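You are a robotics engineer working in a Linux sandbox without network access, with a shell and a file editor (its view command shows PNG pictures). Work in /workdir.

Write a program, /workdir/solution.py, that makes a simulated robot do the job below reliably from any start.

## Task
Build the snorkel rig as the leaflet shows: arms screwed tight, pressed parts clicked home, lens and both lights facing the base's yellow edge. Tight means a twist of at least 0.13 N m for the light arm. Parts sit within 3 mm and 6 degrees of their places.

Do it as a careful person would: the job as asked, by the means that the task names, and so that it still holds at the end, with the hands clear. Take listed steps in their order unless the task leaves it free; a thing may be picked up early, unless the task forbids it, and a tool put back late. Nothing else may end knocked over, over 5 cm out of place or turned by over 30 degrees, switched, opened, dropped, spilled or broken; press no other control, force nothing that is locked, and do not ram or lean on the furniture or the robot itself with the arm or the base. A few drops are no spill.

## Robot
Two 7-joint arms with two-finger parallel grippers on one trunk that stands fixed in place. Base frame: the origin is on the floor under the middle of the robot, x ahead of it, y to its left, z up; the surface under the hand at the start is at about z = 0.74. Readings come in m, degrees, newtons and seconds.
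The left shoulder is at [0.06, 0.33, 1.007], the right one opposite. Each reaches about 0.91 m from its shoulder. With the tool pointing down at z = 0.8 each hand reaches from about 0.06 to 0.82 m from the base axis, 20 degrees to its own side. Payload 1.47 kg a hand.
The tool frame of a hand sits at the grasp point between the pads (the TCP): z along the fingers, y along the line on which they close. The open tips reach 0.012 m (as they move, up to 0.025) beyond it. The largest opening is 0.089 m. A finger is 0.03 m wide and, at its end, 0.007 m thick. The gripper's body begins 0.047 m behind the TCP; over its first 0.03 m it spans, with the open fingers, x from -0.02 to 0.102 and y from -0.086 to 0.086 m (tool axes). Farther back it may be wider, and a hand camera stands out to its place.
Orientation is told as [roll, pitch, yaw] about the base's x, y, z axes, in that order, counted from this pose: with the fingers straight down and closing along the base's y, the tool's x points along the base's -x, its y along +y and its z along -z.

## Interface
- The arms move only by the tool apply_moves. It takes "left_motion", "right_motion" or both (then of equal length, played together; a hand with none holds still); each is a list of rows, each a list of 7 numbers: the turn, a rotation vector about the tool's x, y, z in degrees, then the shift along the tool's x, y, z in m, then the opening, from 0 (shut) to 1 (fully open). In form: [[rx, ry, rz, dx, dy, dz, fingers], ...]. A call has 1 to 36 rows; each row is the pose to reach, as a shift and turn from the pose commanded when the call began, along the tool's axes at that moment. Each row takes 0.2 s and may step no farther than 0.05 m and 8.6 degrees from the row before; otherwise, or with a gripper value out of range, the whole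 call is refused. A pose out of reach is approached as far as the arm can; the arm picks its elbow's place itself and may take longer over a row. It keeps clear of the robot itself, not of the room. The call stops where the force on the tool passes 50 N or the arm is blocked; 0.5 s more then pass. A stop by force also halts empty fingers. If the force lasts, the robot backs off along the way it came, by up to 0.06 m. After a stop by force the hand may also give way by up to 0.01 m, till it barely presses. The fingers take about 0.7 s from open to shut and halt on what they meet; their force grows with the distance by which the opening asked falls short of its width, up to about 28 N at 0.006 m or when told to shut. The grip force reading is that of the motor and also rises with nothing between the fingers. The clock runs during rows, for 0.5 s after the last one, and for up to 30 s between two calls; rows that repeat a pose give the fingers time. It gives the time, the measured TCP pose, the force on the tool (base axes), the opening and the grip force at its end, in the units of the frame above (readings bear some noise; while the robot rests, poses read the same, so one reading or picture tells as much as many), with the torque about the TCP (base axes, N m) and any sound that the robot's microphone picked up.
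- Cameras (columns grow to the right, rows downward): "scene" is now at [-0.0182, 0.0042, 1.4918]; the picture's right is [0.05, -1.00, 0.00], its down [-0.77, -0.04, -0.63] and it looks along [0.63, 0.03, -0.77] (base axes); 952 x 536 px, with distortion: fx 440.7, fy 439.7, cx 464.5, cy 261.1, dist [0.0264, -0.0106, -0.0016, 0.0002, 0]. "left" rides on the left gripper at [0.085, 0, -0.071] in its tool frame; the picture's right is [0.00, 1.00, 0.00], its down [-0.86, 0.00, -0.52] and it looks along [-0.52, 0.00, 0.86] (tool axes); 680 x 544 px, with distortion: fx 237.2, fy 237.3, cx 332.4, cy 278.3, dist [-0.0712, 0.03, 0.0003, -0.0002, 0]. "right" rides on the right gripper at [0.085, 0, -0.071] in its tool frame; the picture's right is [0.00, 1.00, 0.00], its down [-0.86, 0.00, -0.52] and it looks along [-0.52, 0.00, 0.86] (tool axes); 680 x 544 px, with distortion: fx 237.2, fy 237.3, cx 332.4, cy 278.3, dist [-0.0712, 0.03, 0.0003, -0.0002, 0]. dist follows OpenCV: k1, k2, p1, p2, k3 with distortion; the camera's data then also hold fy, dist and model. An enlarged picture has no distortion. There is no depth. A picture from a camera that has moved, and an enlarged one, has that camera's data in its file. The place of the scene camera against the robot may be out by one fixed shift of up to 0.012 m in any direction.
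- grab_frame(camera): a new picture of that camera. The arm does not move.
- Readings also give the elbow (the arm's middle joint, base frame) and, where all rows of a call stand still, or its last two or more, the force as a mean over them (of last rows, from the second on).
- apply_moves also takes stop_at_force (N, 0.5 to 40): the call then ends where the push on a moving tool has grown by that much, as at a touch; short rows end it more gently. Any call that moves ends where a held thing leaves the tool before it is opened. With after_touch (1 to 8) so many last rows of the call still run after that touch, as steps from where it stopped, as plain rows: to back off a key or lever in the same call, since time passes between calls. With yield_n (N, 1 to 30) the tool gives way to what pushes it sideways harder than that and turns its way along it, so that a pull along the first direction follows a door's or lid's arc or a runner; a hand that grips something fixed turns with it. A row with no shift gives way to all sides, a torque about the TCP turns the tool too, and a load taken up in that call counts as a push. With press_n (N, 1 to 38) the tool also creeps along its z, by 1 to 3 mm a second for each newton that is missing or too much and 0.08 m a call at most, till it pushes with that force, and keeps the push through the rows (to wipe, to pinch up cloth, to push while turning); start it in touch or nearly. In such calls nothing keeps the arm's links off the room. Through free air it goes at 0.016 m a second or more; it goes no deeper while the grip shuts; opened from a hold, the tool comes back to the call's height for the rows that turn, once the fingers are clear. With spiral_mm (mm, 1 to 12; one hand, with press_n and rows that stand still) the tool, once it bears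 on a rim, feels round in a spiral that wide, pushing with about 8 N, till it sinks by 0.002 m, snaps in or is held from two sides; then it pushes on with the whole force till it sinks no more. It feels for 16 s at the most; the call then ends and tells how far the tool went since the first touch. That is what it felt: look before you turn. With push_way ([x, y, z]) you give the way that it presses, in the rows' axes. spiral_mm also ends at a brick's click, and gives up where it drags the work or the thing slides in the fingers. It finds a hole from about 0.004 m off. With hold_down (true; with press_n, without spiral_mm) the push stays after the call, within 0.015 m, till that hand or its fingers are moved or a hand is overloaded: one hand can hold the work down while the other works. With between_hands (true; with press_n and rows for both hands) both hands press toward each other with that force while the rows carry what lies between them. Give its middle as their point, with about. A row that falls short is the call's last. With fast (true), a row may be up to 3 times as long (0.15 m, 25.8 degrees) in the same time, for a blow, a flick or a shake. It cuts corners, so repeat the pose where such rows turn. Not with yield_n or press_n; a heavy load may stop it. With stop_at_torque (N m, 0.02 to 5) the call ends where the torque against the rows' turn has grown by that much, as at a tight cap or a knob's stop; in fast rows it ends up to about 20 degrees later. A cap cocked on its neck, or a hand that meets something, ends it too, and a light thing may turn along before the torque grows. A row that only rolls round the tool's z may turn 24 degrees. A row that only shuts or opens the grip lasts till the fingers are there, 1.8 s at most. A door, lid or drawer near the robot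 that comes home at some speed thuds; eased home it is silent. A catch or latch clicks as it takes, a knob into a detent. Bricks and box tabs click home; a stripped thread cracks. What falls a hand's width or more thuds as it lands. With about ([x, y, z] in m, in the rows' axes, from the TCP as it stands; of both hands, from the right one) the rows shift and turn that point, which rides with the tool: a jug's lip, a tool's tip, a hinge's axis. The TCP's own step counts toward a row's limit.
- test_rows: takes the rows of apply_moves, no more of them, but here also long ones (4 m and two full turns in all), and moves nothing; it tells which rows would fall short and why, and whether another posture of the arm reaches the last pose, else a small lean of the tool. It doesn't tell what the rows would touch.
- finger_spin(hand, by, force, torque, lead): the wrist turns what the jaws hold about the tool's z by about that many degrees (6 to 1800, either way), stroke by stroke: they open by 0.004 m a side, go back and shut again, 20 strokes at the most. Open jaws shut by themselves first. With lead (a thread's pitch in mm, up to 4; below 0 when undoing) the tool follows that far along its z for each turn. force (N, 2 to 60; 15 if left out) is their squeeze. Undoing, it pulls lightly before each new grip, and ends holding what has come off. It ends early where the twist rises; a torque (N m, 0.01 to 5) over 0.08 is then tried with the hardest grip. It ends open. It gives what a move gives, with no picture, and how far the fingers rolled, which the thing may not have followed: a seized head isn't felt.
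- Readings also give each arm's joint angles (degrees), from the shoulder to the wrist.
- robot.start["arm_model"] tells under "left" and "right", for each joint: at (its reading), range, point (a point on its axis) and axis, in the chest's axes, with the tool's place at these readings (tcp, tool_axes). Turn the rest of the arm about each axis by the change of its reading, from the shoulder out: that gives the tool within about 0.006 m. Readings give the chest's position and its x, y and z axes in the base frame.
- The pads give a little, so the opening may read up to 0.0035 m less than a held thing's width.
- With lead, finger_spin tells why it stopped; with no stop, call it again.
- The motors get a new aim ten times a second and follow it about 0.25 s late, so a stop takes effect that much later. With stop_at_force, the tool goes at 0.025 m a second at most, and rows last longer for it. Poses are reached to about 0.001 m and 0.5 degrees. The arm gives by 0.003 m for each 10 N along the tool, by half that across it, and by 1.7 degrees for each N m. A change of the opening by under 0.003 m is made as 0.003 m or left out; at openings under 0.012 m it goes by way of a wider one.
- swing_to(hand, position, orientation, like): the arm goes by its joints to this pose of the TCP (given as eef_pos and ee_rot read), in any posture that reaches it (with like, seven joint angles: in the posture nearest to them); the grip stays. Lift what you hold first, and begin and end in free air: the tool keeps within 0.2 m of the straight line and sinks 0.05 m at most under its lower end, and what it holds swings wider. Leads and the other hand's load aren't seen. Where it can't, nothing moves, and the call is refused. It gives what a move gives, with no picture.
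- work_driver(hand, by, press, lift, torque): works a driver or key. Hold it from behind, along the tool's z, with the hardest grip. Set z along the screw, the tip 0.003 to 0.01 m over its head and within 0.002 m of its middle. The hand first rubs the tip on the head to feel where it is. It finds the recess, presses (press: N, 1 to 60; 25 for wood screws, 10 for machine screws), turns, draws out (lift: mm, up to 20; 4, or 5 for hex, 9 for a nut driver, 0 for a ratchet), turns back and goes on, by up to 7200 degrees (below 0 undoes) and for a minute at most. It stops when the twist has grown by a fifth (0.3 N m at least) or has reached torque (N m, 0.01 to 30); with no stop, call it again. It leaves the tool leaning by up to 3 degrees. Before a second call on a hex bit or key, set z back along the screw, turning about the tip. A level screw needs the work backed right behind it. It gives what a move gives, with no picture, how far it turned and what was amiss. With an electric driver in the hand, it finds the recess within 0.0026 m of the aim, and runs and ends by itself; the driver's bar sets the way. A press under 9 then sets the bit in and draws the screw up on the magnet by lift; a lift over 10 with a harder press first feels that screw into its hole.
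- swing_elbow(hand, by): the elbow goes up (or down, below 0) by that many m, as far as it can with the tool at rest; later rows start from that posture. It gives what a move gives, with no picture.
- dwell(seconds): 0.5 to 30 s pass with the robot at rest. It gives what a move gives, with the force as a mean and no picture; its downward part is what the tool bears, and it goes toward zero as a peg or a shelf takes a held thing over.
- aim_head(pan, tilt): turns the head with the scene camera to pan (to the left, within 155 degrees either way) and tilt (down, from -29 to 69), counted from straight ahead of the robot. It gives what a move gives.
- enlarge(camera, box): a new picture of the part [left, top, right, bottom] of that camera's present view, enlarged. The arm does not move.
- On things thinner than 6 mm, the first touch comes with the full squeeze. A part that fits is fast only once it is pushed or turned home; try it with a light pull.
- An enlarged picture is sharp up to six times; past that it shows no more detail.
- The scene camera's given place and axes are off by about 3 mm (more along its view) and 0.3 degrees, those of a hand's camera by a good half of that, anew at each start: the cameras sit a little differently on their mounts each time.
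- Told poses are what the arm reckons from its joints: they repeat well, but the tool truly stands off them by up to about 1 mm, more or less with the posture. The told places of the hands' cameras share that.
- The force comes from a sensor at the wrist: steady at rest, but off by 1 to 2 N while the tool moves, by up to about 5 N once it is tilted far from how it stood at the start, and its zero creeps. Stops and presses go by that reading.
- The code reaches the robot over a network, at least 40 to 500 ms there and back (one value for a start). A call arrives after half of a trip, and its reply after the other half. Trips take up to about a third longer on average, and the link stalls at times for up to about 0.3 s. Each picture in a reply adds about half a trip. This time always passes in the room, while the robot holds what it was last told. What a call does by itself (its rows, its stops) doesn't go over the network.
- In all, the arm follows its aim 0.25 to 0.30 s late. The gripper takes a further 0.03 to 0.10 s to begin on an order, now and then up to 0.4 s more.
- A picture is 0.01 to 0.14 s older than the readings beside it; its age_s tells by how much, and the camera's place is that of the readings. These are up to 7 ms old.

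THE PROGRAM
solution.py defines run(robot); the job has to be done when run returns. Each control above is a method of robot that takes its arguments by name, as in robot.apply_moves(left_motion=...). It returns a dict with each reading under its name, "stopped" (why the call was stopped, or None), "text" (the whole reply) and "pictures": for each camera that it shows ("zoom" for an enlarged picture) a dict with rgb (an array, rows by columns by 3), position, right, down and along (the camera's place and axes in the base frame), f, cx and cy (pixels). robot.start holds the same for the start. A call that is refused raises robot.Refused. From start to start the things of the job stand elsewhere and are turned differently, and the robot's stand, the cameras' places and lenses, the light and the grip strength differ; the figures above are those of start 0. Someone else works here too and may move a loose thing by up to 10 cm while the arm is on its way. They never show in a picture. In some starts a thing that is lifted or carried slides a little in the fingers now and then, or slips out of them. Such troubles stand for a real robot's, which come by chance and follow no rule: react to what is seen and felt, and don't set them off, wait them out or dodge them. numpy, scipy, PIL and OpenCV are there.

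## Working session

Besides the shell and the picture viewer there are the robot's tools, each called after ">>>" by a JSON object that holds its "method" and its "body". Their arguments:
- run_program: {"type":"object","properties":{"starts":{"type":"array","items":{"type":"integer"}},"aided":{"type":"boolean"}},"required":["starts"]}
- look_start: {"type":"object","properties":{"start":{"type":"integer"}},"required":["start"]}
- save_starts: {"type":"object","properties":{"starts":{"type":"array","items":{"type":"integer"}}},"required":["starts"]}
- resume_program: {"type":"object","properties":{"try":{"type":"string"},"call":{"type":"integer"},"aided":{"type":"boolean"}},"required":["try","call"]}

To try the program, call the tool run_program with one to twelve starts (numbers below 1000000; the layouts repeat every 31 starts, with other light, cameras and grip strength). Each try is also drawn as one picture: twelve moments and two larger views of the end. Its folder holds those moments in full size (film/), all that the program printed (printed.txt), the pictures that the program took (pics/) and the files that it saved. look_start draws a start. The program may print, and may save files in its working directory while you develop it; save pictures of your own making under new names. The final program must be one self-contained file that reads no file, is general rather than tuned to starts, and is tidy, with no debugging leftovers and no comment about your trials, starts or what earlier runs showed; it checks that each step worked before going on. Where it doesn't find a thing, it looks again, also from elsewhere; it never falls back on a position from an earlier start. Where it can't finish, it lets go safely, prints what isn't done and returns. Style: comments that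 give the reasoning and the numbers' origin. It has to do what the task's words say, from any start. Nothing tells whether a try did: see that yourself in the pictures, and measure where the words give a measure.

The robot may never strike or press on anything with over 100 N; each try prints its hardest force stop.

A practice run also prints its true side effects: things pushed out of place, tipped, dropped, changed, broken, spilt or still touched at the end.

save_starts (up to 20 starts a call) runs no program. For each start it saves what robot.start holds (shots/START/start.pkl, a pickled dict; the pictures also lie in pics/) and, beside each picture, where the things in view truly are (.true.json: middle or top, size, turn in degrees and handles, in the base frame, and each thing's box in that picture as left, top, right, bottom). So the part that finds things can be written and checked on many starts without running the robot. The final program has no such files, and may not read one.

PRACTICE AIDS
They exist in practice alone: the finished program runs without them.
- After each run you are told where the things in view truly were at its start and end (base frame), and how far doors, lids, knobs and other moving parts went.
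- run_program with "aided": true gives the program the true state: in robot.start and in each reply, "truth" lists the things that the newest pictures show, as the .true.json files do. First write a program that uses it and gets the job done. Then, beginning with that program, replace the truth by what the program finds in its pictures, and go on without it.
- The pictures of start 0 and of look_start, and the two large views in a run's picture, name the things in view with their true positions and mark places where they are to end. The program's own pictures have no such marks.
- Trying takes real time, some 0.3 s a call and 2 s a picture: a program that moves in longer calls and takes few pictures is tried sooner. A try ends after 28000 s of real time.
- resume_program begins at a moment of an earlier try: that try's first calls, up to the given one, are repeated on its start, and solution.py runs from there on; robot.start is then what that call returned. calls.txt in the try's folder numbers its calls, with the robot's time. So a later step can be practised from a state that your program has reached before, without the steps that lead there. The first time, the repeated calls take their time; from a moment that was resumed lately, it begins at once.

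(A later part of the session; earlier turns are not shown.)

>>> {"method": "run_program", "body": {"starts": [64,65,66,67], "aided": true}}

```text
start 64: the program ran to its end; ended at 1385 s after 594 calls; force stops 0; side effects: none; picture: runs/028_start64/film.png
truly, at the start (base frame, m): rig base middle [0.61, 0.059, 0.797], turned -87.0 degrees; white dive camera middle [0.671, -0.442, 0.766], turned 94.0 degrees; anti-fog cartridge middle [0.58, -0.29, 0.766], turned -45.0 degrees; dive filter middle [0.665, -0.278, 0.78], turned -86.0 degrees; bridge bar middle [0.762, 0.098, 0.762], turned -81.0 degrees; blue grip middle [0.528, 0.16, 0.782], turned 73.0 degrees; orange float middle [0.363, 0.316, 0.761], turned 164.0 degrees; orange float middle [0.629, 0.246, 0.761], turned -58.0 degrees; blue grip middle [0.402, 0.236, 0.782], turned 48.0 degrees; orange float middle [0.888, -0.221, 0.761], turned 178.0 degrees; orange float middle [0.718, -0.12, 0.761], turned -144.0 degrees; dive housing middle [0.476, -0.032, 0.761], turned 55.0 degrees; housing lid middle [0.394, -0.17, 0.753], turned -170.0 degrees; bubble level middle [0.547, -0.143, 0.748], turned -45.0 degrees; light arm middle [0.691, 0.454, 0.809], turned -84.0 degrees; dive light middle [0.59, 0.529, 0.755], turned -126.0 degrees
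truly, at the end (base frame, m): rig base middle [0.611, 0.058, 0.797], turned -87.0 degrees; white dive camera middle [0.612, 0.066, 0.781], turned -87.0 degrees; anti-fog cartridge middle [0.614, 0.026, 0.781], turned 93.0 degrees; dive filter middle [0.586, 0.065, 0.788], turned -87.0 degrees; bridge bar middle [0.612, 0.058, 0.844], turned -87.0 degrees; blue grip middle [0.607, 0.158, 0.793], turned 75.0 degrees; orange float middle [0.607, 0.158, 0.923], turned 155.0 degrees; orange float middle [0.607, 0.157, 0.881], turned -85.0 degrees; blue grip middle [0.618, -0.042, 0.793], turned 20.0 degrees; orange float middle [0.618, -0.041, 0.923], turned -164.0 degrees; orange float middle [0.618, -0.041, 0.881], turned -126.0 degrees; dive housing middle [0.606, 0.058, 0.772], turned -87.0 degrees; housing lid middle [0.612, 0.058, 0.8], turned 93.0 degrees; bubble level middle [0.612, 0.058, 0.853], turned -42.0 degrees; light arm middle [0.617, -0.042, 0.901], turned -141.0 degrees; dive light middle [0.617, -0.042, 0.97], turned -86.0 degrees
The snorkel rig is built.

start 65: the program ran to its end; ended at 1343 s after 616 calls; force stops 0; side effects: none; picture: runs/028_start65/film.png
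truly, at the start (base frame, m): rig base middle [0.465, 0.172, 0.797], turned 178.0 degrees; white dive camera middle [0.768, -0.225, 0.766], turned -141.0 degrees; anti-fog cartridge middle [0.573, -0.364, 0.766], turned -95.0 degrees; dive filter middle [0.616, -0.247, 0.78], turned -77.0 degrees; bridge bar middle [0.799, 0.028, 0.762], turned -82.0 degrees; blue grip middle [0.613, 0.049, 0.782], turned -116.0 degrees; orange float middle [0.923, 0.396, 0.761], turned 18.0 degrees; orange float middle [0.734, 0.235, 0.761], turned 117.0 degrees; blue grip middle [0.429, 0.333, 0.782], turned -86.0 degrees; orange float middle [0.706, -0.337, 0.761], turned -88.0 degrees; orange float middle [0.472, -0.332, 0.761], turned -28.0 degrees; dive housing middle [0.445, 0.006, 0.761], turned -9.0 degrees; housing lid middle [0.605, -0.085, 0.753], turned 78.0 degrees; bubble level middle [0.7, -0.067, 0.748], turned -37.0 degrees; light arm middle [0.738, 0.511, 0.809], turned -66.0 degrees; dive light middle [0.676, 0.394, 0.767], turned -146.0 degrees
truly, at the end (base frame, m): rig base middle [0.464, 0.173, 0.797], turned 177.0 degrees; white dive camera middle [0.472, 0.171, 0.781], turned 177.0 degrees; anti-fog cartridge middle [0.431, 0.174, 0.781], turned 178.0 degrees; dive filter middle [0.474, 0.197, 0.788], turned -3.0 degrees; bridge bar middle [0.464, 0.172, 0.844], turned 177.0 degrees; blue grip middle [0.564, 0.167, 0.793], turned -103.0 degrees; orange float middle [0.564, 0.167, 0.923], turned 0.0 degrees; orange float middle [0.564, 0.167, 0.881], turned 114.0 degrees; blue grip middle [0.364, 0.176, 0.793], turned -118.0 degrees; orange float middle [0.365, 0.176, 0.923], turned -34.0 degrees; orange float middle [0.364, 0.176, 0.881], turned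 29.0 degrees; dive housing middle [0.464, 0.178, 0.772], turned 177.0 degrees; housing lid middle [0.464, 0.172, 0.8], turned -3.0 degrees; bubble level middle [0.464, 0.172, 0.853], turned 3.0 degrees; light arm middle [0.364, 0.176, 0.901], turned -129.0 degrees; dive light middle [0.364, 0.176, 0.97], turned 177.0 degrees
The snorkel rig is built.

start 66: the program ran to its end; ended at 1497 s after 694 calls; force stops 0; side effects: none; picture: runs/028_start66/film.png
truly, at the start (base frame, m): rig base middle [0.589, -0.044, 0.797], turned -92.0 degrees; white dive camera middle [0.402, -0.13, 0.766], turned 59.0 degrees; anti-fog cartridge middle [0.5, -0.384, 0.766], turned -51.0 degrees; dive filter middle [0.628, -0.47, 0.78], turned -75.0 degrees; bridge bar middle [0.723, -0.153, 0.748], turned -102.0 degrees; blue grip middle [0.631, 0.128, 0.782], turned 140.0 degrees; orange float middle [0.794, 0.124, 0.761], turned -154.0 degrees; orange float middle [0.688, 0.053, 0.761], turned 30.0 degrees; blue grip middle [0.496, -0.024, 0.782], turned -105.0 degrees; orange float middle [0.626, -0.357, 0.761], turned -84.0 degrees; orange float middle [0.583, -0.234, 0.761], turned 164.0 degrees; dive housing middle [0.463, -0.231, 0.761], turned 104.0 degrees; housing lid middle [0.334, -0.297, 0.753], turned 83.0 degrees; bubble level middle [0.44, -0.358, 0.748], turned -149.0 degrees; light arm middle [0.582, 0.369, 0.809], turned -59.0 degrees; dive light middle [0.433, 0.333, 0.762], turned 101.0 degrees
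truly, at the end (base frame, m): rig base middle [0.589, -0.044, 0.797], turned -92.0 degrees; white dive camera middle [0.591, -0.036, 0.781], turned -92.0 degrees; anti-fog cartridge middle [0.589, -0.077, 0.781], turned 88.0 degrees; dive filter middle [0.564, -0.035, 0.788], turned 88.0 degrees; bridge bar middle [0.59, -0.043, 0.844], turned -92.0 degrees; blue grip middle [0.593, 0.056, 0.793], turned 109.0 degrees; orange float middle [0.593, 0.056, 0.923], turned -171.0 degrees; orange float middle [0.593, 0.056, 0.881], turned 25.0 degrees; blue grip middle [0.587, -0.144, 0.793], turned -121.0 degrees; orange float middle [0.587, -0.143, 0.923], turned -71.0 degrees; orange float middle [0.587, -0.144, 0.881], turned 164.0 degrees; dive housing middle [0.584, -0.044, 0.772], turned -92.0 degrees; housing lid middle [0.59, -0.044, 0.8], turned 88.0 degrees; bubble level middle [0.59, -0.043, 0.853], turned -120.0 degrees; light arm middle [0.587, -0.144, 0.901], turned -150.0 degrees; dive light middle [0.587, -0.144, 0.97], turned -92.0 degrees
The snorkel rig is built.

start 67: the program ran to its end; ended at 1025 s after 499 calls; force stops 0; side effects: none; picture: runs/028_start67/film.png
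truly, at the start (base frame, m): rig base middle [0.452, -0.114, 0.797], turned -179.0 degrees; white dive camera middle [0.553, -0.214, 0.766], turned -115.0 degrees; anti-fog cartridge middle [0.463, -0.447, 0.766], turned -77.0 degrees; dive filter middle [0.706, -0.362, 0.78], turned -85.0 degrees; bridge bar middle [0.439, 0.061, 0.748], turned -179.0 degrees; blue grip middle [0.459, 0.349, 0.782], turned -141.0 degrees; orange float middle [0.673, 0.062, 0.761], turned 57.0 degrees; orange float middle [0.814, 0.125, 0.761], turned 34.0 degrees; blue grip middle [0.622, -0.089, 0.782], turned 82.0 degrees; orange float middle [0.699, -0.266, 0.761], turned 123.0 degrees; orange float middle [0.553, -0.385, 0.761], turned -102.0 degrees; dive housing middle [0.357, -0.269, 0.761], turned 37.0 degrees; housing lid middle [0.718, -0.501, 0.753], turned 167.0 degrees; bubble level middle [0.623, -0.279, 0.748], turned 176.0 degrees; light arm middle [0.691, 0.261, 0.809], turned -89.0 degrees; dive light middle [0.412, 0.148, 0.755], turned -171.0 degrees
truly, at the end (base frame, m): rig base middle [0.45, -0.113, 0.797], turned -179.0 degrees; white dive camera middle [0.459, -0.114, 0.781], turned -180.0 degrees; anti-fog cartridge middle [0.418, -0.115, 0.781], turned 1.0 degrees; dive filter middle [0.457, -0.088, 0.788], turned 1.0 degrees; bridge bar middle [0.45, -0.115, 0.844], turned -179.0 degrees; blue grip middle [0.35, -0.116, 0.793], turned 159.0 degrees; orange float middle [0.55, -0.113, 0.923], turned 43.0 degrees; orange float middle [0.35, -0.116, 0.923], turned -10.0 degrees; blue grip middle [0.55, -0.113, 0.793], turned 84.0 degrees; orange float middle [0.55, -0.113, 0.881], turned 154.0 degrees; orange float middle [0.35, -0.115, 0.881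], turned -71.0 degrees; dive housing middle [0.45, -0.108, 0.772], turned -179.0 degrees; housing lid middle [0.45, -0.114, 0.8], turned -179.0 degrees; bubble level middle [0.45, -0.115, 0.853], turned -153.0 degrees; light arm middle [0.35, -0.116, 0.901], turned -163.0 degrees; dive light middle [0.55, -0.113, 0.97], turned -179.0 degrees
The snorkel rig is built.
```

```bash
cd /workdir; sed -i 's/DROP|TROUBLE/DROP|PECK|HEADING|TROUBLE/' dev/nt; dev/nd 028_start6{4,5,6,7}; W=130 dev/lg 028_start66 | sed -n '/PECK/,$p' | grep -v "inspect\|route" | head -60
```

```text
## 028_start64
22c14 SEEK far 29s rest:0.00 housing:0.63 #1
127c50 HEADING d[0 0 0]r[0 0 0] [0.56 0.59] err[-0.1 -0.9 0.3]y0t0/0
174c74 HEADING d[0 0 0]r[0 0 0] [0.56 0.59] err[-0.4 -0.5 -0.5]y0t0/0
228c101 HEADING d[0 0 0]r[0 0 0] [0.56 0.59] err[0 -0.8 0.6]y0t0/0
488c221 slip bar
492c227 SEEK far 1s bar:0.79 [772.4 101.2 744.5]y98.3l5.1 err[9.7 4.3 -9 ]y-2t0/5 #50
550c251 SLID hold bar w28.1 d[-0.8 -0.1 5.3]r[0 0.2 0 ] [0.68 0.86] err[0.3 0.8 0.1]y0t1/0 #55
1112c456 PECK
1163c489 HEADING d[0 0 0]r[0 0 0] [0.43 0.62] err[2 -5.1 0.4]y0t0/0
1242c527 slip light
1247c533 SEEK far 1s light:0.84 [392.4 1 784.9]y-102.7l168.7 err[-3.9 0.4 0.7]t169/169 #119
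1247c533 HEADING d[0 0 0]r[0 0 0] [0.34 0.37] err[2 -5.1 0.4]y0t0/0
1385c594 END cpu276
## 028_start65
21c14 SEEK far 13s #1
180c92 SLID hold camera w30.8 d[-0.1 0.1 1.1]r[3.9 -0.2 0.3] [0.7 0.76] err[0.3 -0.2 0.2]y0t5/4 #18
207c106 HEADING d[0 0 0]r[0 0 0] [0.55 0.57] err[-0.3 -0.5 -0.1]y-0t0/0
258c136 HEADING d[0 0 0]r[0 0 0] [0.6 0.62] err[-0.4 0 -0.1]y-0t0/0
503c240 LOW inspect bar l [399.2 -100.2 740.1]y180.0l0.1 d[-0.1 -0.3 0 ]r[0 -0.1 -0.2] 0.59 n2 err[0.3 0.8 0.6]y-0t0/0 #55
512c243 LOW inspect bar l d[0.2 -0.4 -0.2]r[0 0 -0.3] 0.6 n3 err[0.5 0.4 0.5]y-0t0/0 #56
587c288 LOW inspect arm l d[0 0 0]r[0 0 0] 0.62 n3 #68
700c315 LOW inspect arm l d[0 -0.1 0.2]r[0.1 0 0 ] 0.61 n3 err[0.5 1.2 0.5]t0/0 #75
731c334 LOW inspect arm l d[0.6 0.1 0.6]r[0.1 0 -0.1] 0.59 n3 err[-0.7 1.1 1 ]t0/0 #79
828c350 HEADING d[0 0 0]r[0 0 0] [0.59 0.61] err[0.2 -0.5 0.5]y0t0/0
944c402 HEADING d[0 0 0]r[0 0 0] [0.58 0.58] err[-0.8 -0.7 -0.6]y0t0/0
1024c446 HEADING d[0 0 0]r[0 0 0] [0.58 0.58] err[-0.5 -1.4 0.6]y0t0/0
1082c475 HEADING d[0 0 0]r[0 0 0] [0.58 0.58] err[-0.4 -0.1 0.7]y1t0/0
1138c507 HEADING d[0 0 0]r[0 0 0] [0.59 0.59] err[-0.3 -0.4 -1.2]y-0t0/0
1185c527 PECK
1199c536 STUCK
1225c555 HEADING d[0 0 0]r[0 0 0] [0.59 0.6 ] err[-0.2 -1.5 -0.1]y0t0/0
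1314c600 PECK
1343c616 END cpu274
## 028_start66
22c14 SEEK far 18s #1
415c201 LOW inspect bar r d[-0.2 -0.1 0.4]r[0.3 -0.1 -0.1] 0.61 n2 err[0.1 0.2 1.4]y0t0/0 #47
461c214 TROUBLE no grasp takes the bar home
469c220 SEEK far 1s bar:0.76 [389.7 -0.3 756.6]y86.8l23.3 moved27 err[-12.5 1.7 16.4]y-3t0/23 #50
856c345 SLID hold float w45.3 d[-0.1 0.1 4.2]r[0.2 0.3 0 ] [0.51 0.83] err[-0.2 -0.1 -0.2]t1/0 #78
936c384 LOW inspect float r d[-3.1 0 -0.3]r[-0.1 0.1 0 ] 0.0 n1 #90
940c385 TROUBLE the float isn't where it was
943c391 SEEK far 0s float:0.91 [652.4 -247.3 740 ]y0.0l0.1 err[-1.6 -0.3 0 ]t0/0 #91
1216c530 SLID hold light w62.1 d[1.9 0 3.4]r[-0.4 0 -0.5] [0.57 0.94] #124
1232c539 PECK
1317c589 PECK
1372c625 STUCK
1375c631 LOW mouth arm d[-1.1 -1.9 -0.1]r[0 0 0] met0.44 #139
1386c635 PECK
1396c642 STUCK
1398c643 TROUBLE the light doesn't go in
1497c694 END cpu268
## 028_start67
19c14 SEEK far 11s #1
226c131 LOW second look [0.89 0.85 0.89] #26
279c159 HEADING d[0 0 0]r[0 0 0] [0.57 0.65] err[0.9 1.6 0.5]y-0t0/0
895c423 PECK
1004c486 PECK
1025c499 END cpu171
1232c539 PECK
1233c540 apply r d[1.7 0.4 12.5] F[-0.5, -0.6, -0.3] Tz-0.04 w62.1 
1235c541 apply r d[1.6 0.4 10.7] F[-0.6, -1.2, 4.5] Tz0.0 w62.1 
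1236c542 apply r d[0.8 2.6 12.5] F[-0.5, -0.9, -0.3] Tz-0.03 w62.1 
1238c543 apply r d[0.5 2.2 10.6] F[0.5, 0.5, 4.5] Tz-0.01 w62.1 
1239c544 apply r d[-1.6 2.2 12.7] F[-0.1, -0.5, -0.4] Tz0.01 w62.1 
1240c545 apply r d[-1.4 2.2 10.8] F[-0.8, -1.4, 4.4] Tz-0.01 w62.1 
1242c546 apply r d[-2.6 -0.1 12.4] F[-0.3, -0.3, -0.5] Tz-0.03 w62.1 
1243c547 apply r d[-2.1 0.2 10.9] F[-0.9, -1.2, 4.6] Tz-0.03 w62.1 
1244c548 apply r d[-1.2 -1.7 12.5] F[-0.5, -0.4, -0.4] Tz-0.03 w62.1 
1246c549 apply r d[-0.6 -2 9.7] F[1.6, 0.0, 3.3] Tz-0.04 w62.1 
1247c550 apply r d[0.6 -2.2 12.3] F[-0.3, -0.7, -0.4] Tz-0.01 w62.1 
1249c551 apply r d[0.8 -2.1 8.8] F[-0.5, -1.0, 1.2] Tz-0.01 w62.1 
1251c552 apply r d[0.7 -2.4 1.5] F[-0.8, -1.2, 7.4] Tz0.0 w62.1 
1252c553 apply r d[0.7 -2.4 1.5] F[-1.2, -1.9, 7.2] Tz-0.03 w62.1 
1253c554 apply r d[0.8 -2.4 1.5] F[-1.8, -4.0, 8.7] Tz0.01 w62.1 
1254c555 apply r d[0.8 -2.4 1.4] F[-2.4, -4.6, 11.0] Tz0.0 w62.1 
1256c556 apply r d[0.6 -2.5 1.3] F[-1.4, -4.4, 14.2] Tz0.01 w62.1 
1257c557 apply r d[0.5 -2.6 1.1] F[-1.7, -5.1, 17.8] Tz0.0 w62.1 
1258c558 apply r d[0.7 -2.6 0 ] F[-3.0, -7.1, 20.0] Tz-0.01 w62.1 {'heard': 'snap'}
1259c559 apply r d[0.5 -3.1 0 ] F[0.7, 0.1, 13.7] Tz-0.06 w62.1 
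1263c561 NEAR r wrist off 34 gap 218 [590 11 1021]y87l[40 -2] [-38 70 97 96 -50 59 148]
1263c562 verify light seated d[-3.6 -0.6 -0.4]r[-0.2 0.5 -0.6] [0.92 0.92 1 ] #130
1263c562 ===== light [100 0 207.5] cpu241
1275c567 go r [384 247 862]y-119l[0 0] 8s 
1282c571 go r [393 310 835]y-100l[14 -28] 7s 
1302c580 NEAR r wrist off 31 gap 295 [588 -124 1025]y88l[30 -1] [-50 72 105 97 -52 78 143]
1302c580 go r [588 -123 1026]y88l[30 -1] 9s 
1302c583 hold light w62.1 d[0.5 0 0.2]r[-0.1 -0.1 0.3] [0.92] err[0.5 1.1 1.3]y-0t1/0 #134
1302c583 rig d[0.9 4.3 0.7]r[-0.1 -0.1 0.2] met0.74/7 err[0.6 0.8 0.9]y0t0/0 #135
1302c583 mouth arm d[0.5 -0.7 -0.2]r[0 0 0] met0.84 #136
1309c584 NEAR r wrist off 33 gap 300 [586 -156 1009]y89l[30 -1] [-55 74 105 100 -52 78 140]
1311c585 apply r d[0.2 0.6 9.4] F[0.0, 0.5, -0.2] Tz0.0 w62.1 FORCE 
1312c586 apply r d[0.3 0.3 9.7] F[-0.1, -0.5, 0.5] Tz0.0 w62.1 
1314c587 apply r d[0.5 1.3 8 ] F[1.5, 1.8, 1.6] Tz-0.02 w62.1 FORCE 
1316c588 apply r d[0.5 1.2 8 ] F[1.5, 2.0, 1.1] Tz-0.01 w62.1 
1317c589 apply r d[0.5 1.1 8 ] F[-0.3, 0.3, 0.5] Tz-0.01 w62.1 FORCE 
1317c589 PECK
1319c590 apply r d[2.3 0.7 9.2] F[-0.8, -0.2, 0.2] Tz0.0 w62.1 
1320c591 apply r d[1.4 1.9 7.5] F[-2.0, 1.0, -0.5] Tz0.01 w62.1 FORCE 
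1322c592 apply r d[1.6 2.9 11 ] F[-0.7, -0.4, -0.4] Tz-0.03 w62.1 
1323c593 apply r d[1.4 3 7.9] F[-0.9, -1.3, 3.4] Tz0.03 w62.1 
1324c594 apply r d[-0.7 2.7 10.7] F[-0.4, -0.9, -0.6] Tz-0.01 w62.1 
1326c595 apply r d[-0.2 2.6 8 ] F[1.8, -0.7, 3.1] Tz0.0 w62.1 
1327c596 apply r d[-2.2 0.7 10.9] F[-0.4, -0.9, -0.4] Tz-0.01 w62.1 
1329c597 apply r d[-2 0.7 9.9] F[-0.3, -0.7, 0.9] Tz-0.01 w62.1 FORCE 
1330c598 apply r d[-1 -1.2 10.1] F[-0.6, -0.7, 0.9] Tz0.01 w62.1 
1332c599 apply r d[-1 -1.4 10.1] F[-0.3, -0.8, 1.3] Tz0.0 w62.1 FORCE 
1334c600 apply r d[0.9 -1.5 9.9] F[-1.1, -0.9, 1.1] Tz0.0 w62.1 
1335c601 apply r d[0.9 -1.6 9.8] F[-0.7, -0.8, 1.2] Tz-0.01 w62.1 FORCE 
1336c602 apply r d[3.3 2.3 9.6] F[-1.3, -0.3, 0.0] Tz0.0 w62.1 
1338c603 apply r d[2.7 2.5 9.1] F[-1.4, -0.9, 0.4] Tz0.02 w62.1 FORCE 
1340c604 apply r d[0.5 4.6 10.7] F[-0.4, -0.9, -0.5] Tz-0.01 w62.1 
1341c605 apply r d[0.8 3.6 8.1] F[-0.6, -2.0, -0.1] Tz-0.01 w62.1 FORCE 
1343c606 apply r d[-2.9 2.4 10.8] F[-0.2, -0.9, -0.6] Tz0.01 w62.1 
1344c607 apply r d[-2.7 2.5 9.9] F[-0.1, -1.1, 1.1] Tz0.01 w62.1 FORCE 
1346c608 apply r d[-2.8 -1.5 10.1] F[-0.2, -0.6, 0.9] Tz-0.02 w62.1 
1347c609 apply r d[-2.8 -1.6 10.1] F[-0.5, -0.7, 1.4] Tz-0.03 w62.1 FORCE 
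1349c610 apply r d[0.5 -3.7 10.1] F[-0.2, -0.9, 0.8] Tz-0.01 w62.1 
1350c611 apply r d[0.3 -3.7 10.1] F[-0.2, -1.2, 1.1] Tz-0.02 w62.1 FORCE 
```

```bash
cd /workdir; for d in runs/02[1-8]*; do echo "$d $(stat -c %y $d/solution.py | cut -c12-19) $(stat -c %y $d/film.png | cut -c12-19)"; done; W=170 dev/lg 028_start66 | sed -n '/===== bar/,/===== arm/p' | grep -v "apply\|swing\|NEAR" | head -40
```

```text
runs/021_start62 02:24:13 00:00:00
runs/021_start63 02:24:08 00:00:00
runs/022_start62 02:54:48 00:00:00
runs/023_start62 03:16:25 00:00:00
runs/024_start62 03:31:11 00:00:00
runs/025_start62 03:35:03 00:00:00
runs/026_start62 03:47:08 00:00:00
runs/027_start62 03:49:36 00:00:00
runs/028_start64 04:14:29 00:00:00
runs/028_start65 04:14:30 00:00:00
runs/028_start66 04:14:29 00:00:00
runs/028_start67 04:14:29 00:00:00
387c192 ===== bar [0 0 95.5] cpu77
391c194 ROUTE bar 11.6s r12(3.4)d3w10 r10(3.3)d3w10 r0(2.3)d6w28 r0(1.5)d6w28
410c197 go r [713 -151 834]y168l[-3 -12] 18s 
410c198 inspect bar r [723.3 -152.8 740.6]y-101.7l0.2 d[2.8 -0.1 0 ]r[0.2 2.2 0.6] 0.85 n1 err[0.3 0.3 1.1]y0t0/0 #46
415c201 LOW inspect bar r d[-0.2 -0.1 0.4]r[0.3 -0.1 -0.1] 0.61 n2 err[0.1 0.2 1.4]y0t0/0 #47
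434c204 ROUTE bar held 11.3s r10(2.8)d3w10 r0(2.3)d6w28 r0(1.5)d6w28
450c206 go r [406 0 800]y180l[0 -10] 16s 
450c207 hold bar w9.9 d[0 0 0.5]r[0.1 0 -0.1] [0.6 0.63] err[1 1 0]y0t0/0 #48
461c214 inspect bar r d[-9.7 11.1 -23.5]r[-0.1 -154.1 -0.1] 0.84 n1 err[-8.7 12.1 -23 ]y-0t0/154 #49
461c214 ROUTE bar 0.1s NONE
461c214 TROUBLE no grasp takes the bar home
461c214 ===== bar [0 0 95.5] cpu121
469c220 SEEK far 1s bar:0.76 [389.7 -0.3 756.6]y86.8l23.3 moved27 err[-12.5 1.7 16.4]y-3t0/23 #50
469c220 STUDY bar
479c224 go l [359 29 862]y135l[0 0] 10s 
479c225 inspect bar l [399.5 -0.6 739.6]y90.2l0.1 d[13.1 -1.3 -16.3]r[6.4 22.5 2.3] 0.86 n1 err[0.6 0.4 0.1]y0t0/0 #51
485c227 go l [366 80 846]y-104l[0 0] 6s 
485c228 inspect bar l [399 -0.6 739.4]y90.0l0.1 d[-0.6 0.1 -0.2]r[-0.1 -0.1 -0.2] 0.82 n2 err[0 0.4 -0.1]y0t0/0 #52
485c228 route bar 0.3s r0(2.4)d6w28 r0(1.5)d6w28
498c232 go r [399 0 826]y-90l[0 0] 13s 
498c233 inspect bar r [399.4 -0.5 739.8]y-89.9l0.1 d[0.5 0.1 0.4]r[0.2 0.2 0.1] 0.81 n3 err[0.4 0.5 0.3]y0t0/0 #53
506c236 inspect bar r d[0.2 0.1 -0.2]r[-0.2 -0.1 0.1] 0.78 n3 err[0.7 0.6 0.1]y0t0/0 #54
522c241 go r [613 -69 901]y-92l[0 0] 4s 
522c245 hold bar w27.9 d[0 0 -0.1]r[-0.1 -0.3 0.2] [0.89] err[0.3 0 0.9]y-0t0/0 #55
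522c245 rig d[-0.3 0.8 -0.9]r[0 0 -0.7] met0.69/7 err[-0.8 1.5 -0.6]y-1t0/0 #56
522c245 mouth base d[0 -0.1 0 ]r[0 0 0] met0.70 #57 #58
534c250 verify bar seated d[-0.2 0.3 -0.3]r[0.2 -0.7 0.5] [0.91 0.91 1 ] err[-0.3 -0.3 -1.9]y-0t0/1 #59
534c250 ===== arm [-100 0 104] cpu141
```

```bash
cd /workdir && wc -l src/*.py && cat dev/mk && cat src/15_parts.py
```

```text
    10 src/00_head.py
   242 src/10_shapes.py
   345 src/15_parts.py
   185 src/20_fit.py
   191 src/25_find.py
   296 src/28_bench.py
    86 src/29_camera.py
   239 src/30_hand.py
   210 src/40_plan.py
   595 src/50_work.py
  2399 total
#!/bin/bash
cd /workdir && python3 dev/mkexp.py 99 "$@" dev/trace.py && python3 dev/names.py
# ----------------------------------------------------------------------------------------------
# The parts of the kit
#
# Sizes are in mm, measured on the kit with the hand cameras. Each part's frame stands on its
# bottom with z up, x along the base and -y toward the yellow edge, as the leaflet has it.
# ----------------------------------------------------------------------------------------------

# Hue and its tolerance (degrees), then the ranges of saturation and value, measured on the kit
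# with each camera's colours scaled so that the green table reads TABLE_RGB. The greys have no hue:
# they are told from the table by their tint and from each other mostly by their outlines.
TABLE_RGB = np.array([146.0, 160.0, 140.0])
COLOURS = {
    "orange": (24, 7, (0.80, 1.0), (0.15, 1.0)),
    "wood": (26, 7, (0.45, 0.76), (0.15, 0.8)),
    "red": (4, 11, (0.45, 1.0), (0.15, 1.0)),
    "yellow": (47, 7, (0.50, 1.0), (0.25, 1.0)),
    "green": (78, 18, (0.46, 1.0), (0.10, 1.0)),
    "teal": (173, 18, (0.38, 1.0), (0.10, 0.8)),
    "blue": (213, 12, (0.45, 1.0), (0.10, 1.0)),
    "purple": (280, 18, (0.27, 1.0), (0.10, 0.9)),
    "black": (0, 180, (0.0, 1.0), (0.0, 0.20)),
    "slate": (0, 180, (0.0, 0.25), (0.08, 0.40)),
    "steel": (0, 180, (0.0, 0.24), (0.2, 1.0)),
    "clear": (0, 180, (0.0, 0.16), (0.28, 0.65)),
    "white": (0, 180, (0.0, 0.17), (0.36, 1.0)),
}
COLOUR_INDEX = {name: i for i, name in enumerate(COLOURS)}


def base_shape(s):
    s.box((-125, 125), (-40, 40), (0, 10), "slate", 1.5).box((-70, 70), (-42, -35.5), (4.7, 10.2), "yellow", 0.3)
    for side in (-1, 1):
        s.rod(5, (10, 100), "steel", (100 * side, 0, 0)).rod(4, (100, 114), "steel", (100 * side, 0, 0), chamfer=1.15)
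        s.box((44.2 * side, 47.2 * side), (-20.2, 20.2), (8, 17), "steel", 0.3)
    s.box((-47.2, 47.2), (20.2, 23.2), (8, 17), "steel", 0.3)
    for x in ((-47.2, -32.5), (16.5, 47.2)):
        s.box(x, (-23.2, -20.2), (8, 17), "steel", 0.3)


def housing_shape(s):
    for side in (-1, 1):
        s.box((-43, 43), (19 * side, 15.8 * side), (0, 42), "clear", 0.4)
        s.box((43 * side, 39.8 * side), (-15.8, 15.8), (0, 42), "clear", 0.4)
        s.box((-8 + 21.4 * side, -8 + 19.2 * side), (-32, -19), (0, 30), "black", 0.3)
        for y in ((-32, -29.6), (-23.6, -19)):
            s.box((-8 + 14.5 * side, -8 + 19.2 * side), y, (0, 30), "black", 0.3)
    s.box((23.85, 26.5), (-15.8, 15.8), (3.2, 40), "clear", 0.4)
    s.box((-39.8, 39.8), (-15.8, 15.8), (0, 3.2), "clear", weight=0)
    s.box((-27.2, 11.2), (-32, -19), (0, 3.2), "black", 0.3)
    s.rod(14.2, (-23.5, -19), None, (-8, 0, 21), axis=1, weight=0.3)


def camera_shape(s):
    s.box((-31, 31), (-12.1, 15), (0, 52), "white", 2.9)
    s.rod(5, (51, 52.4), "red", (18, 1.5, 0)).rod(11.3, (-14.6, -11), "black", (1.5, 0, 20), axis=1)
    s.box((-25, 25), (14, 15.2), (8, 44), "black", weight=0.3)


def cartridge_shape(s):
    s.box((-6, 6), (-14.5, 14.5), (0, 52), "purple", 1.2)


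def lid_shape(s):
    s.box((-46.7, 46.7), (-22.7, 22.7), (0, 22.8), "teal", 1.0)
    s.box((-21.5, 21.5), (-11.6, 11.6), (22, 25.7), "black", 0.3)


def filter_shape(s):
    s.box((-17.5, 17.5), (-2.55, 2.55), (0, 35.3), "red", 0.5).box((-10.5, 10.5), (-2.45, 2.45), (34.5, 68), "red", 0.5)


def grip_shape(s):
    s.turned([(0, 0), (13.6, 0), (15, 1.4), (15, 84.6), (5.4, 84.6), (0, 84.6)], "blue")


def bar_shape(s):
    s.box((-116, 116), (-14, 14), (0, 8), "steel", 0.7).rod(4.9, (8, 17), "steel", chamfer=0.8)
    for x in (-100, 100):
        s.rod(5.9, (7.9, 8.05), None, (x, 0, 0))


def arm_shape(s):
    s.rod(13, (0, 15.5)).rod(7.87, (15.5, 103.1), "black").rod(5, (103.1, 114.2), "steel", chamfer=1.2)


def float_shape(s):
    s.turned([(0, 0), (22, 0), (23, 1), (23, 41), (22, 42), (9.8, 42), (8.6, 40.8), (0, 40.8)], "orange")


def level_shape(s):
    s.rod(13.1, (0, 6.6), "black").rod(13, (6.6, 14.9), "green")
    s.rod(13.1, (14.9, 16.4), chamfer=0.7).rod(11, (16.3, 16.5), "green")


def light_shape(s):
    barrel = [(0, -30.5), (14.4, -30.5), (16, -29), (16, 28), (13, 31), (0, 31)]
    s.turned(barrel, "yellow", (0, 0, 29), axis=1).rod(16.4, (-29, -16), "black", (0, 0, 29), axis=1)
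    s.turned([(0, 0), (10.1, 0), (11, 0.9), (11, 20), (0, 20)], "black").rod(5.3, (-0.05, 0.1))


def stand_shape(s):
    s.box((-35, 35), (-25, 25), (0, 16), "wood", 0.5)


def board_shape(s):
    s.box((-70, 70), (-98, 98), (0, 12), "wood", 1.0)


def rest_shape(s):
    s.box((-59, 59), (-11, 11), (0, 4), "wood")
    for x in (-65, 65):
        s.box((x - 6, x + 6), (-25, 25), (0, 14), "wood", 0.5)


def leaflet_shape(s):
    s.box((-212.5, 212.5), (0, 3), (0, 303), "white")
    for depth in (15, 40, 70, 100):  # the wedge that it leans on, in steps
        s.box((-210, 210), (3, depth), (0.6 * depth, 300 - 1.73 * depth), weight=0)


def tip_reach(width):
    """How far the fingertips stand beyond the TCP at an opening, as felt on the table."""
    return np.interp(width / MM, (30, 45, 60, 75, 89), (24.6, 23.4, 21, 17.2, 12)) * MM


@functools.cache
def finger_shape(opening):
    """Both fingers in the tool frame at an opening in whole mm, as the hand cameras show them on average:
    pad, plate and rib, whose edges are exact, and the links behind them, which only hide things."""
    half, tip = opening / 2, tip_reach(opening * MM) / MM - 1.4

    def build(s):
        for side in (-1, 1):
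            s.box((-14.5, 14.8), (side * half, side * (half + 2.6)), (tip - 36, tip + 0.1), None, 0.3)
            s.box((-14.7, 15.3), (side * (half + 2.4), side * (half + 7.6)), (tip - 39, tip - 0.1), None, 0.5)
            s.box((-8, 8.2), (side * (half + 7), side * (half + 13.7)), (tip - 39, tip - 6), None, 0.3)
            s.box((-15, 15), (side * (half + 2), side * (half + 40)), (tip - 70, tip - 32), weight=0)
    return Shape(build, 1.0)


@functools.cache
def gripper_shape(opening):
    """The room that a hand takes up in its tool frame at an opening in whole mm, measured in the head camera.

    All but the fingers is drawn some 5 mm too large, since it is known less well.
    """
    half, tip = opening / 2, tip_reach(opening * MM) / MM
    elbow, elbow_z = 57 + 0.41 * opening, -33 - 0.33 * opening

    def build(s):
        for side in (-1, 1):
            s.box((-15, 15), (side * half, side * (half + 7.5)), (tip - 39, tip))
            s.box((-8, 8), (side * (half + 7), side * (half + 13.5)), (tip - 55, tip - 8))
            s.box((-15, 15), (side * half, side * (half + 17)), (tip - 58, tip - 37))
            s.box((-12, 12), (side * (half + 15), side * (half + elbow + 15) / 2), (-90, tip - 42))
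            s.box((-12, 12), (side * 40, side * elbow), (-100, (tip - 42 + elbow_z) / 2))
        s.box((-30, 30), (-55, 55), (-80, -44)).box((-59, 42), (-55, 55), (-135, -75))
        s.box((68, 114), (-20, 20), (-105, -55)).box((30, 95), (-20, 20), (-128, -85))
        s.rod(60, (-310, -130))
    return Shape(build, 200.0)


X, Y, Z = np.eye(3)
BLOCK_SIDES = (Y, -Y, X, -X, Z)
DEPTHS = np.array([5.5, 8.5, 11.5, 16, 22, 30, 42]) * MM  # how far the tips may pass over a face
HAND_EYE = np.array([0.085, 0, -0.071])  # a hand's camera in its tool frame, by the robot's description


def resting(down):
    """The rotation that lays a part with this direction of its own pointing down."""
    return Rotation.align_vectors([-UP], [unit(down)])[0].as_matrix()


class Kind:
    """One sort of thing: its shapes, the colour to seek it by, the ways it can lie and be held.

    period is the turn about its z after which it is the same again (0 if round); a tube is also the
    same upside down. usual and fallen name its own directions that may point down as it is laid out,
    and after a fall; it is put down only in a stable way. raised is how high its holder stands it; an
    askew kind seldom lies level; a soft one gives in the jaws; from the blind side its turn can't be told.
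    A half turn about one of the flips leaves its outline as it was, but not the marks on its faces.
    A pinch is a closing axis and the block (x, y, z ranges) between the two faces that the pads
    may press on; on a round part these faces are lines. The first pinch is the best.
    """

    def __init__(self, name, build, colour, count=1, period=360, usual=(-Z,), fallen=(), stable=(), pinches=(),
                 raised=0.0, tube=False, askew=False, soft=False, blind=(0, 0, 0), flips=()):
        self.name, self.colour, self.count, self.period = name, colour, count, period
        self.raised, self.askew, self.soft = raised * MM, askew, soft
        self.usual, self.fallen = [resting(d) for d in usual], [resting(d) for d in fallen]
        self.stable = [resting(d) for d in stable] or self.usual + self.fallen
        self.tumbled = [resting(turn(UP, round_about) @ turn(Y, over) @ -Z) for over in range(22, 180 if fallen and not tube else 90, 22)
                        for round_about in spaced(0, period, 25 / np.sin(np.radians(over)))]
        self.shape = Shape(build, 2.0 if name != "leaflet" else 8.0)
        self.rough = Shape(build, min(max(3.0, self.shape.radius / MM / 20), 8.0))
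        self.cloud = np.vstack([self.rough.hull[::2], self.rough.patches[:, :3]])
        self.spins = [pose(rotation=turn(UP, angle)) for angle in range(0, 360, period or 15)]
        self.alike = self.spins + [pose((0, 0, self.shape.top), turn(X, 180)) @ spin for spin in self.spins if tube]
        self.flips = [pose(self.shape.middle, turn(axis, 180)) @ pose(-self.shape.middle) for axis in flips]
        self.downs = np.array([-(R @ same[:3, :3])[2] for R in self.stable + self.fallen for same in self.alike])
        self.grasps = [(T, width, firmness, rank + 3 * (unit(carry(T, HAND_EYE) - self.shape.middle) @ blind > 0.85))
                       for rank, pinch in enumerate(pinches) for T, width, firmness in self.grasps_on(*pinch)]

    @staticmethod
    def grasps_on(axis, *block):
        """(tool pose in the part's frame, width, firmness) for every way round to pinch this block.

        Firmness is the depth of the grip, but far less on a mere stub or off the part's middle, where
        a push would tip it. A stub may also lie near a corner of the pads, which lets a leaning hand
        reach down to it. A low part can be turned over with the pads' corners off the table only
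        between leans of 35 and 55 degrees, and no more than 4.8 mm deep. A plate that lies flat is taken by
        its edges with those corners, which end 1.4 mm over the table.
        """
        low, high = np.array(block, float).T * MM
        middle, size = (low + high) / 2, high - low
        face = np.stack(np.meshgrid(*np.linspace(low, high, 25).T), -1).reshape(-1, 3) - middle
        width, stub, plate = size @ axis, size.max() < 0.012, axis[1] == 0 and 0 < size[1] < 6 * MM
        turning = (35, 145, 215, 325) if not stub and (size * (1 - axis)).max() < 0.02 else ()
        for closing, angle in itertools.product((axis, -axis), (*range(0, 360, 10), *turning)):
            along = turn(closing, angle) @ (Y if axis[2] else -Z)
            across = np.cross(closing, along)
            axes, tips = np.c_[across, closing, along], along * tip_reach(width)
            for aside, depth in itertools.product((-0.01, 0, 0.01) if stub else (0,), DEPTHS if angle % 10 == 0 else [0.0048]):
                covered = face[np.abs(face @ across - aside) < 0.012] @ along
                if depth < np.ptp(covered) + 0.012:
                    tcp = middle + across * aside + along * (covered.min() + depth) - tips
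                    firmness = min(depth, 6 * MM) / 2 if stub else depth / 10 if abs(middle[0]) > 0.02 else depth
                    yield pose(tcp, axes), width, firmness
            if plate and abs(along[1]) > 0.5:
                down = Y * np.sign(along[1])
                corner = 0.015 * across * np.sign(round(across @ down, 3))
                yield pose(middle + down * (size[1] / 2 - 1.4 * MM) - corner - tips, axes), width, 3 * MM

    def nearest_alike(self, T, other):
        """Of the poses that leave the thing as it is at T, the one that is turned least from another."""
        return min((T @ same for same in self.alike), key=lambda P: angle_between(P, other))

    def lying(self, rotation, x, y, floor):
        """Its pose with this rotation and its middle over (x, y), resting on a level floor."""
        lowest = (self.shape.hull @ rotation[2]).min()
        middle = rotation @ self.shape.middle
        return pose((x - middle[0], y - middle[1], floor - lowest), rotation)

    def all_yaws(self, rotations, place, floor, step=None):
        """Poses at a place for these rotations, by default in steps that move its ends by some 5 mm."""
        step = step or np.clip(np.degrees(5 * MM / self.shape.radius), 3, 10)
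        return [self.lying(turn(UP, yaw) @ R, *place[:2], floor) for R in rotations
                for yaw in np.arange(0, max(self.period, 1) if abs(R[2, 2]) > 0.999 else 360, step)]


def round_pinch(radius, z):
    return [(Y, (0, 0), (-radius, radius), z)]


# In the order in which they are sought: plain and large things first, so that the greys are
# looked for only where nothing else explains the picture.
KINDS = {kind.name: kind for kind in (
    Kind("leaflet", leaflet_shape, "white", usual=[turn(X, 30) @ -Z]),
    Kind("base", base_shape, "slate"),
    Kind("float", float_shape, "orange", 4, 0, fallen=[X], pinches=round_pinch(23, (0, 42)), tube=True),
    Kind("grip", grip_shape, "blue", 2, 0, fallen=[X], pinches=round_pinch(14.9, (0, 84.6)), tube=True, soft=True),
    Kind("lid", lid_shape, "teal", 1, 180, fallen=(Z, Y, X), flips=[X],
         pinches=[(Y, (-45, 45), (-22.7, 22.7), (0, 23)), (Z, (-45, 45), (-22, 22), (0, 25))]),
    Kind("cartridge", cartridge_shape, "purple", 1, 180, fallen=(X, Y),
         pinches=[(axis, (-6, 6), (-14.5, 14.5), (0, 52)) for axis in (X, Y)]),
    Kind("level", level_shape, "green", 1, 0, fallen=(X, Z), flips=[X], pinches=round_pinch(13, (0, 16.5))),
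    # A light rests on its barrel and its socket, 80 degrees over, unless it leans or its bezel's ribs hold it.
    Kind("light", light_shape, "yellow", 2, usual=[turn(Y, a) @ -Z for a in (80, -80, 55, -55, 105, -105, 135, -135, 165, -165)],
         fallen=(-Z, Y, -Y), pinches=[(Y, (-9, 9), (-31, 31), (20, 38)), (X, (-16, 16), (-14, 27), (29, 29))],
         stable=(-Z, Y, -Y, turn(Y, 80) @ -Z, turn(Y, -80) @ -Z), askew=True, blind=Z, flips=[Z]),
    Kind("filter", filter_shape, "red", 1, 180, fallen=(Y, X, turn(Y, -12) @ X), raised=6,
         pinches=[(axis, (-10.6, 10.6), (-2.45, 2.45), (38, 68)) for axis in (Y, X)]
         + [(Y, (-17.5, 17.5), (-2.55, 2.55), (0, 35))]),
    Kind("board", board_shape, "wood", 1, 180),
    Kind("stand", stand_shape, "wood", 1, 180),
    Kind("rest", rest_shape, "wood", 1, 180),
    Kind("arm", arm_shape, "black", 2, 0, fallen=[turn(Y, -3.4) @ X], raised=12, pinches=round_pinch(7.8, (20, 104))),
    # The bar may lie with one edge on a block of its rest. Let go at a slant, it falls flat.
    Kind("bar", bar_shape, "steel", 1, 180, usual=(-Z, turn(X, 16) @ -Z), fallen=(Y, turn(X, 45) @ Z),
         stable=(-Z, turn(X, 45) @ -Z), askew=True,
         pinches=[(Y, (-15, 15), (-14, 14), (0, 8)), (X, (-4.9, 4.9), (0, 0), (8, 17)), (Z, (22, 26), (-14, 14), (0, 8))]),
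    Kind("camera", camera_shape, "white", fallen=BLOCK_SIDES, flips=(X, Y, Z),
         pinches=[(axis, (-31, 31), (-15, 15), (0, 52)) for axis in (Y, X)]),
    # The filter's holder leaves the housing's front bare only above it and at the cartridge's end.
    Kind("housing", housing_shape, "clear", fallen=BLOCK_SIDES,
         pinches=[(Y, (-43, 43), (-19, 19), (31, 42)), (Y, (19, 43), (-19, 19), (0, 42)),
                  (Z, (-43, 43), (-19, 19), (0, 42))]),
)}


class Seat:
    """Where a part belongs on the base (mm), and how it goes there.

    It slides the last travel mm in or on the receiver, an earlier seat's part or else the base, and
    then rests, is pressed or is screwed. The receiver's edges within span mm of the mouths (in the
    part's frame) are what the hand aims by. lean is the hand's lean that costs as much as a limit.
    An aimed part gets its heading from the hand alone, and keeps it once it has clicked.
    """

    def __init__(self, name, place, travel, span, receiver=None, fixing=None, lean=18.0, mouths=None, aimed=False):
        self.kind, self.place, self.receiver, self.aimed = KINDS[name], pose(np.array(place) * MM), receiver, aimed
        self.travel, self.span, self.fixing, self.lean = travel * MM, span * MM, fixing, lean
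        self.mouths = np.array(mouths or [(0, 0, travel)]) * MM
        self.thing = None

    def pose(self, bench):
        """Its pose in the room, by where the receiver actually sits."""
        if self.receiver is None:
            return bench.base.pose @ self.place
        return self.receiver.thing.pose @ inverse(self.receiver.place) @ self.place

    def zone(self, bench):
        return carry(self.pose(bench), self.mouths), self.span

    def rise(self, bench, T):
        """How far over this seat a part at T is, if it is in line with it by the job's 3 mm and 6 degrees.

        Where the seat doesn't guide it, half of those degrees are left for errors.
        """
        home = self.pose(bench)
        T = self.kind.nearest_alike(T, home)
        shift = (T - home)[:3, 3]
        turned = angle_between(home, T) if self.kind.period else lean_of(T)
        return shift[2] if np.hypot(*shift[:2]) < 3 * MM and turned < (3 if self.aimed else 6) else np.inf


def leaflet_seats():
    """The seats of the leaflet's steps 2 to 10, in its order."""
    posts = (-100, 100)
    housing = Seat("housing", (0, 0, 11), 6, 60, fixing="press")
    bar = Seat("bar", (0, 0, 95.5), 18.5, 25, mouths=[(x, 0, 18.5) for x in posts])
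    arms = [Seat("arm", (x, 0, 104), 10, 25, fixing="screw", lean=0.5) for x in posts]
    return [
        housing,
        Seat("cartridge", (33.15, 0, 14.8), 38.5, 35, housing),
        Seat("camera", (-8, 0, 14.8), 38.5, 45, housing),
        Seat("lid", (0, 0, 47.2), 20, 55, housing, "press"),
        Seat("filter", (-8, -26.6, 14.4), 56, 32, housing, mouths=[(0, 0, 27)]),
        *(Seat("grip", (x, 0, 11), 103, 30) for x in posts),
        bar,
        *arms,
        *(Seat("float", (x, 0, z), 218 - z, 40, arm) for z in (120, 162) for x, arm in zip(posts, arms)),
        Seat("level", (0, 0, 104), 8.5, 30, bar, "press"),
        *(Seat("light", (x, 0, 207.5), 10.7, 20, arm, "press", lean=32, aimed=True) for x, arm in zip(posts, arms)),
    ]
```

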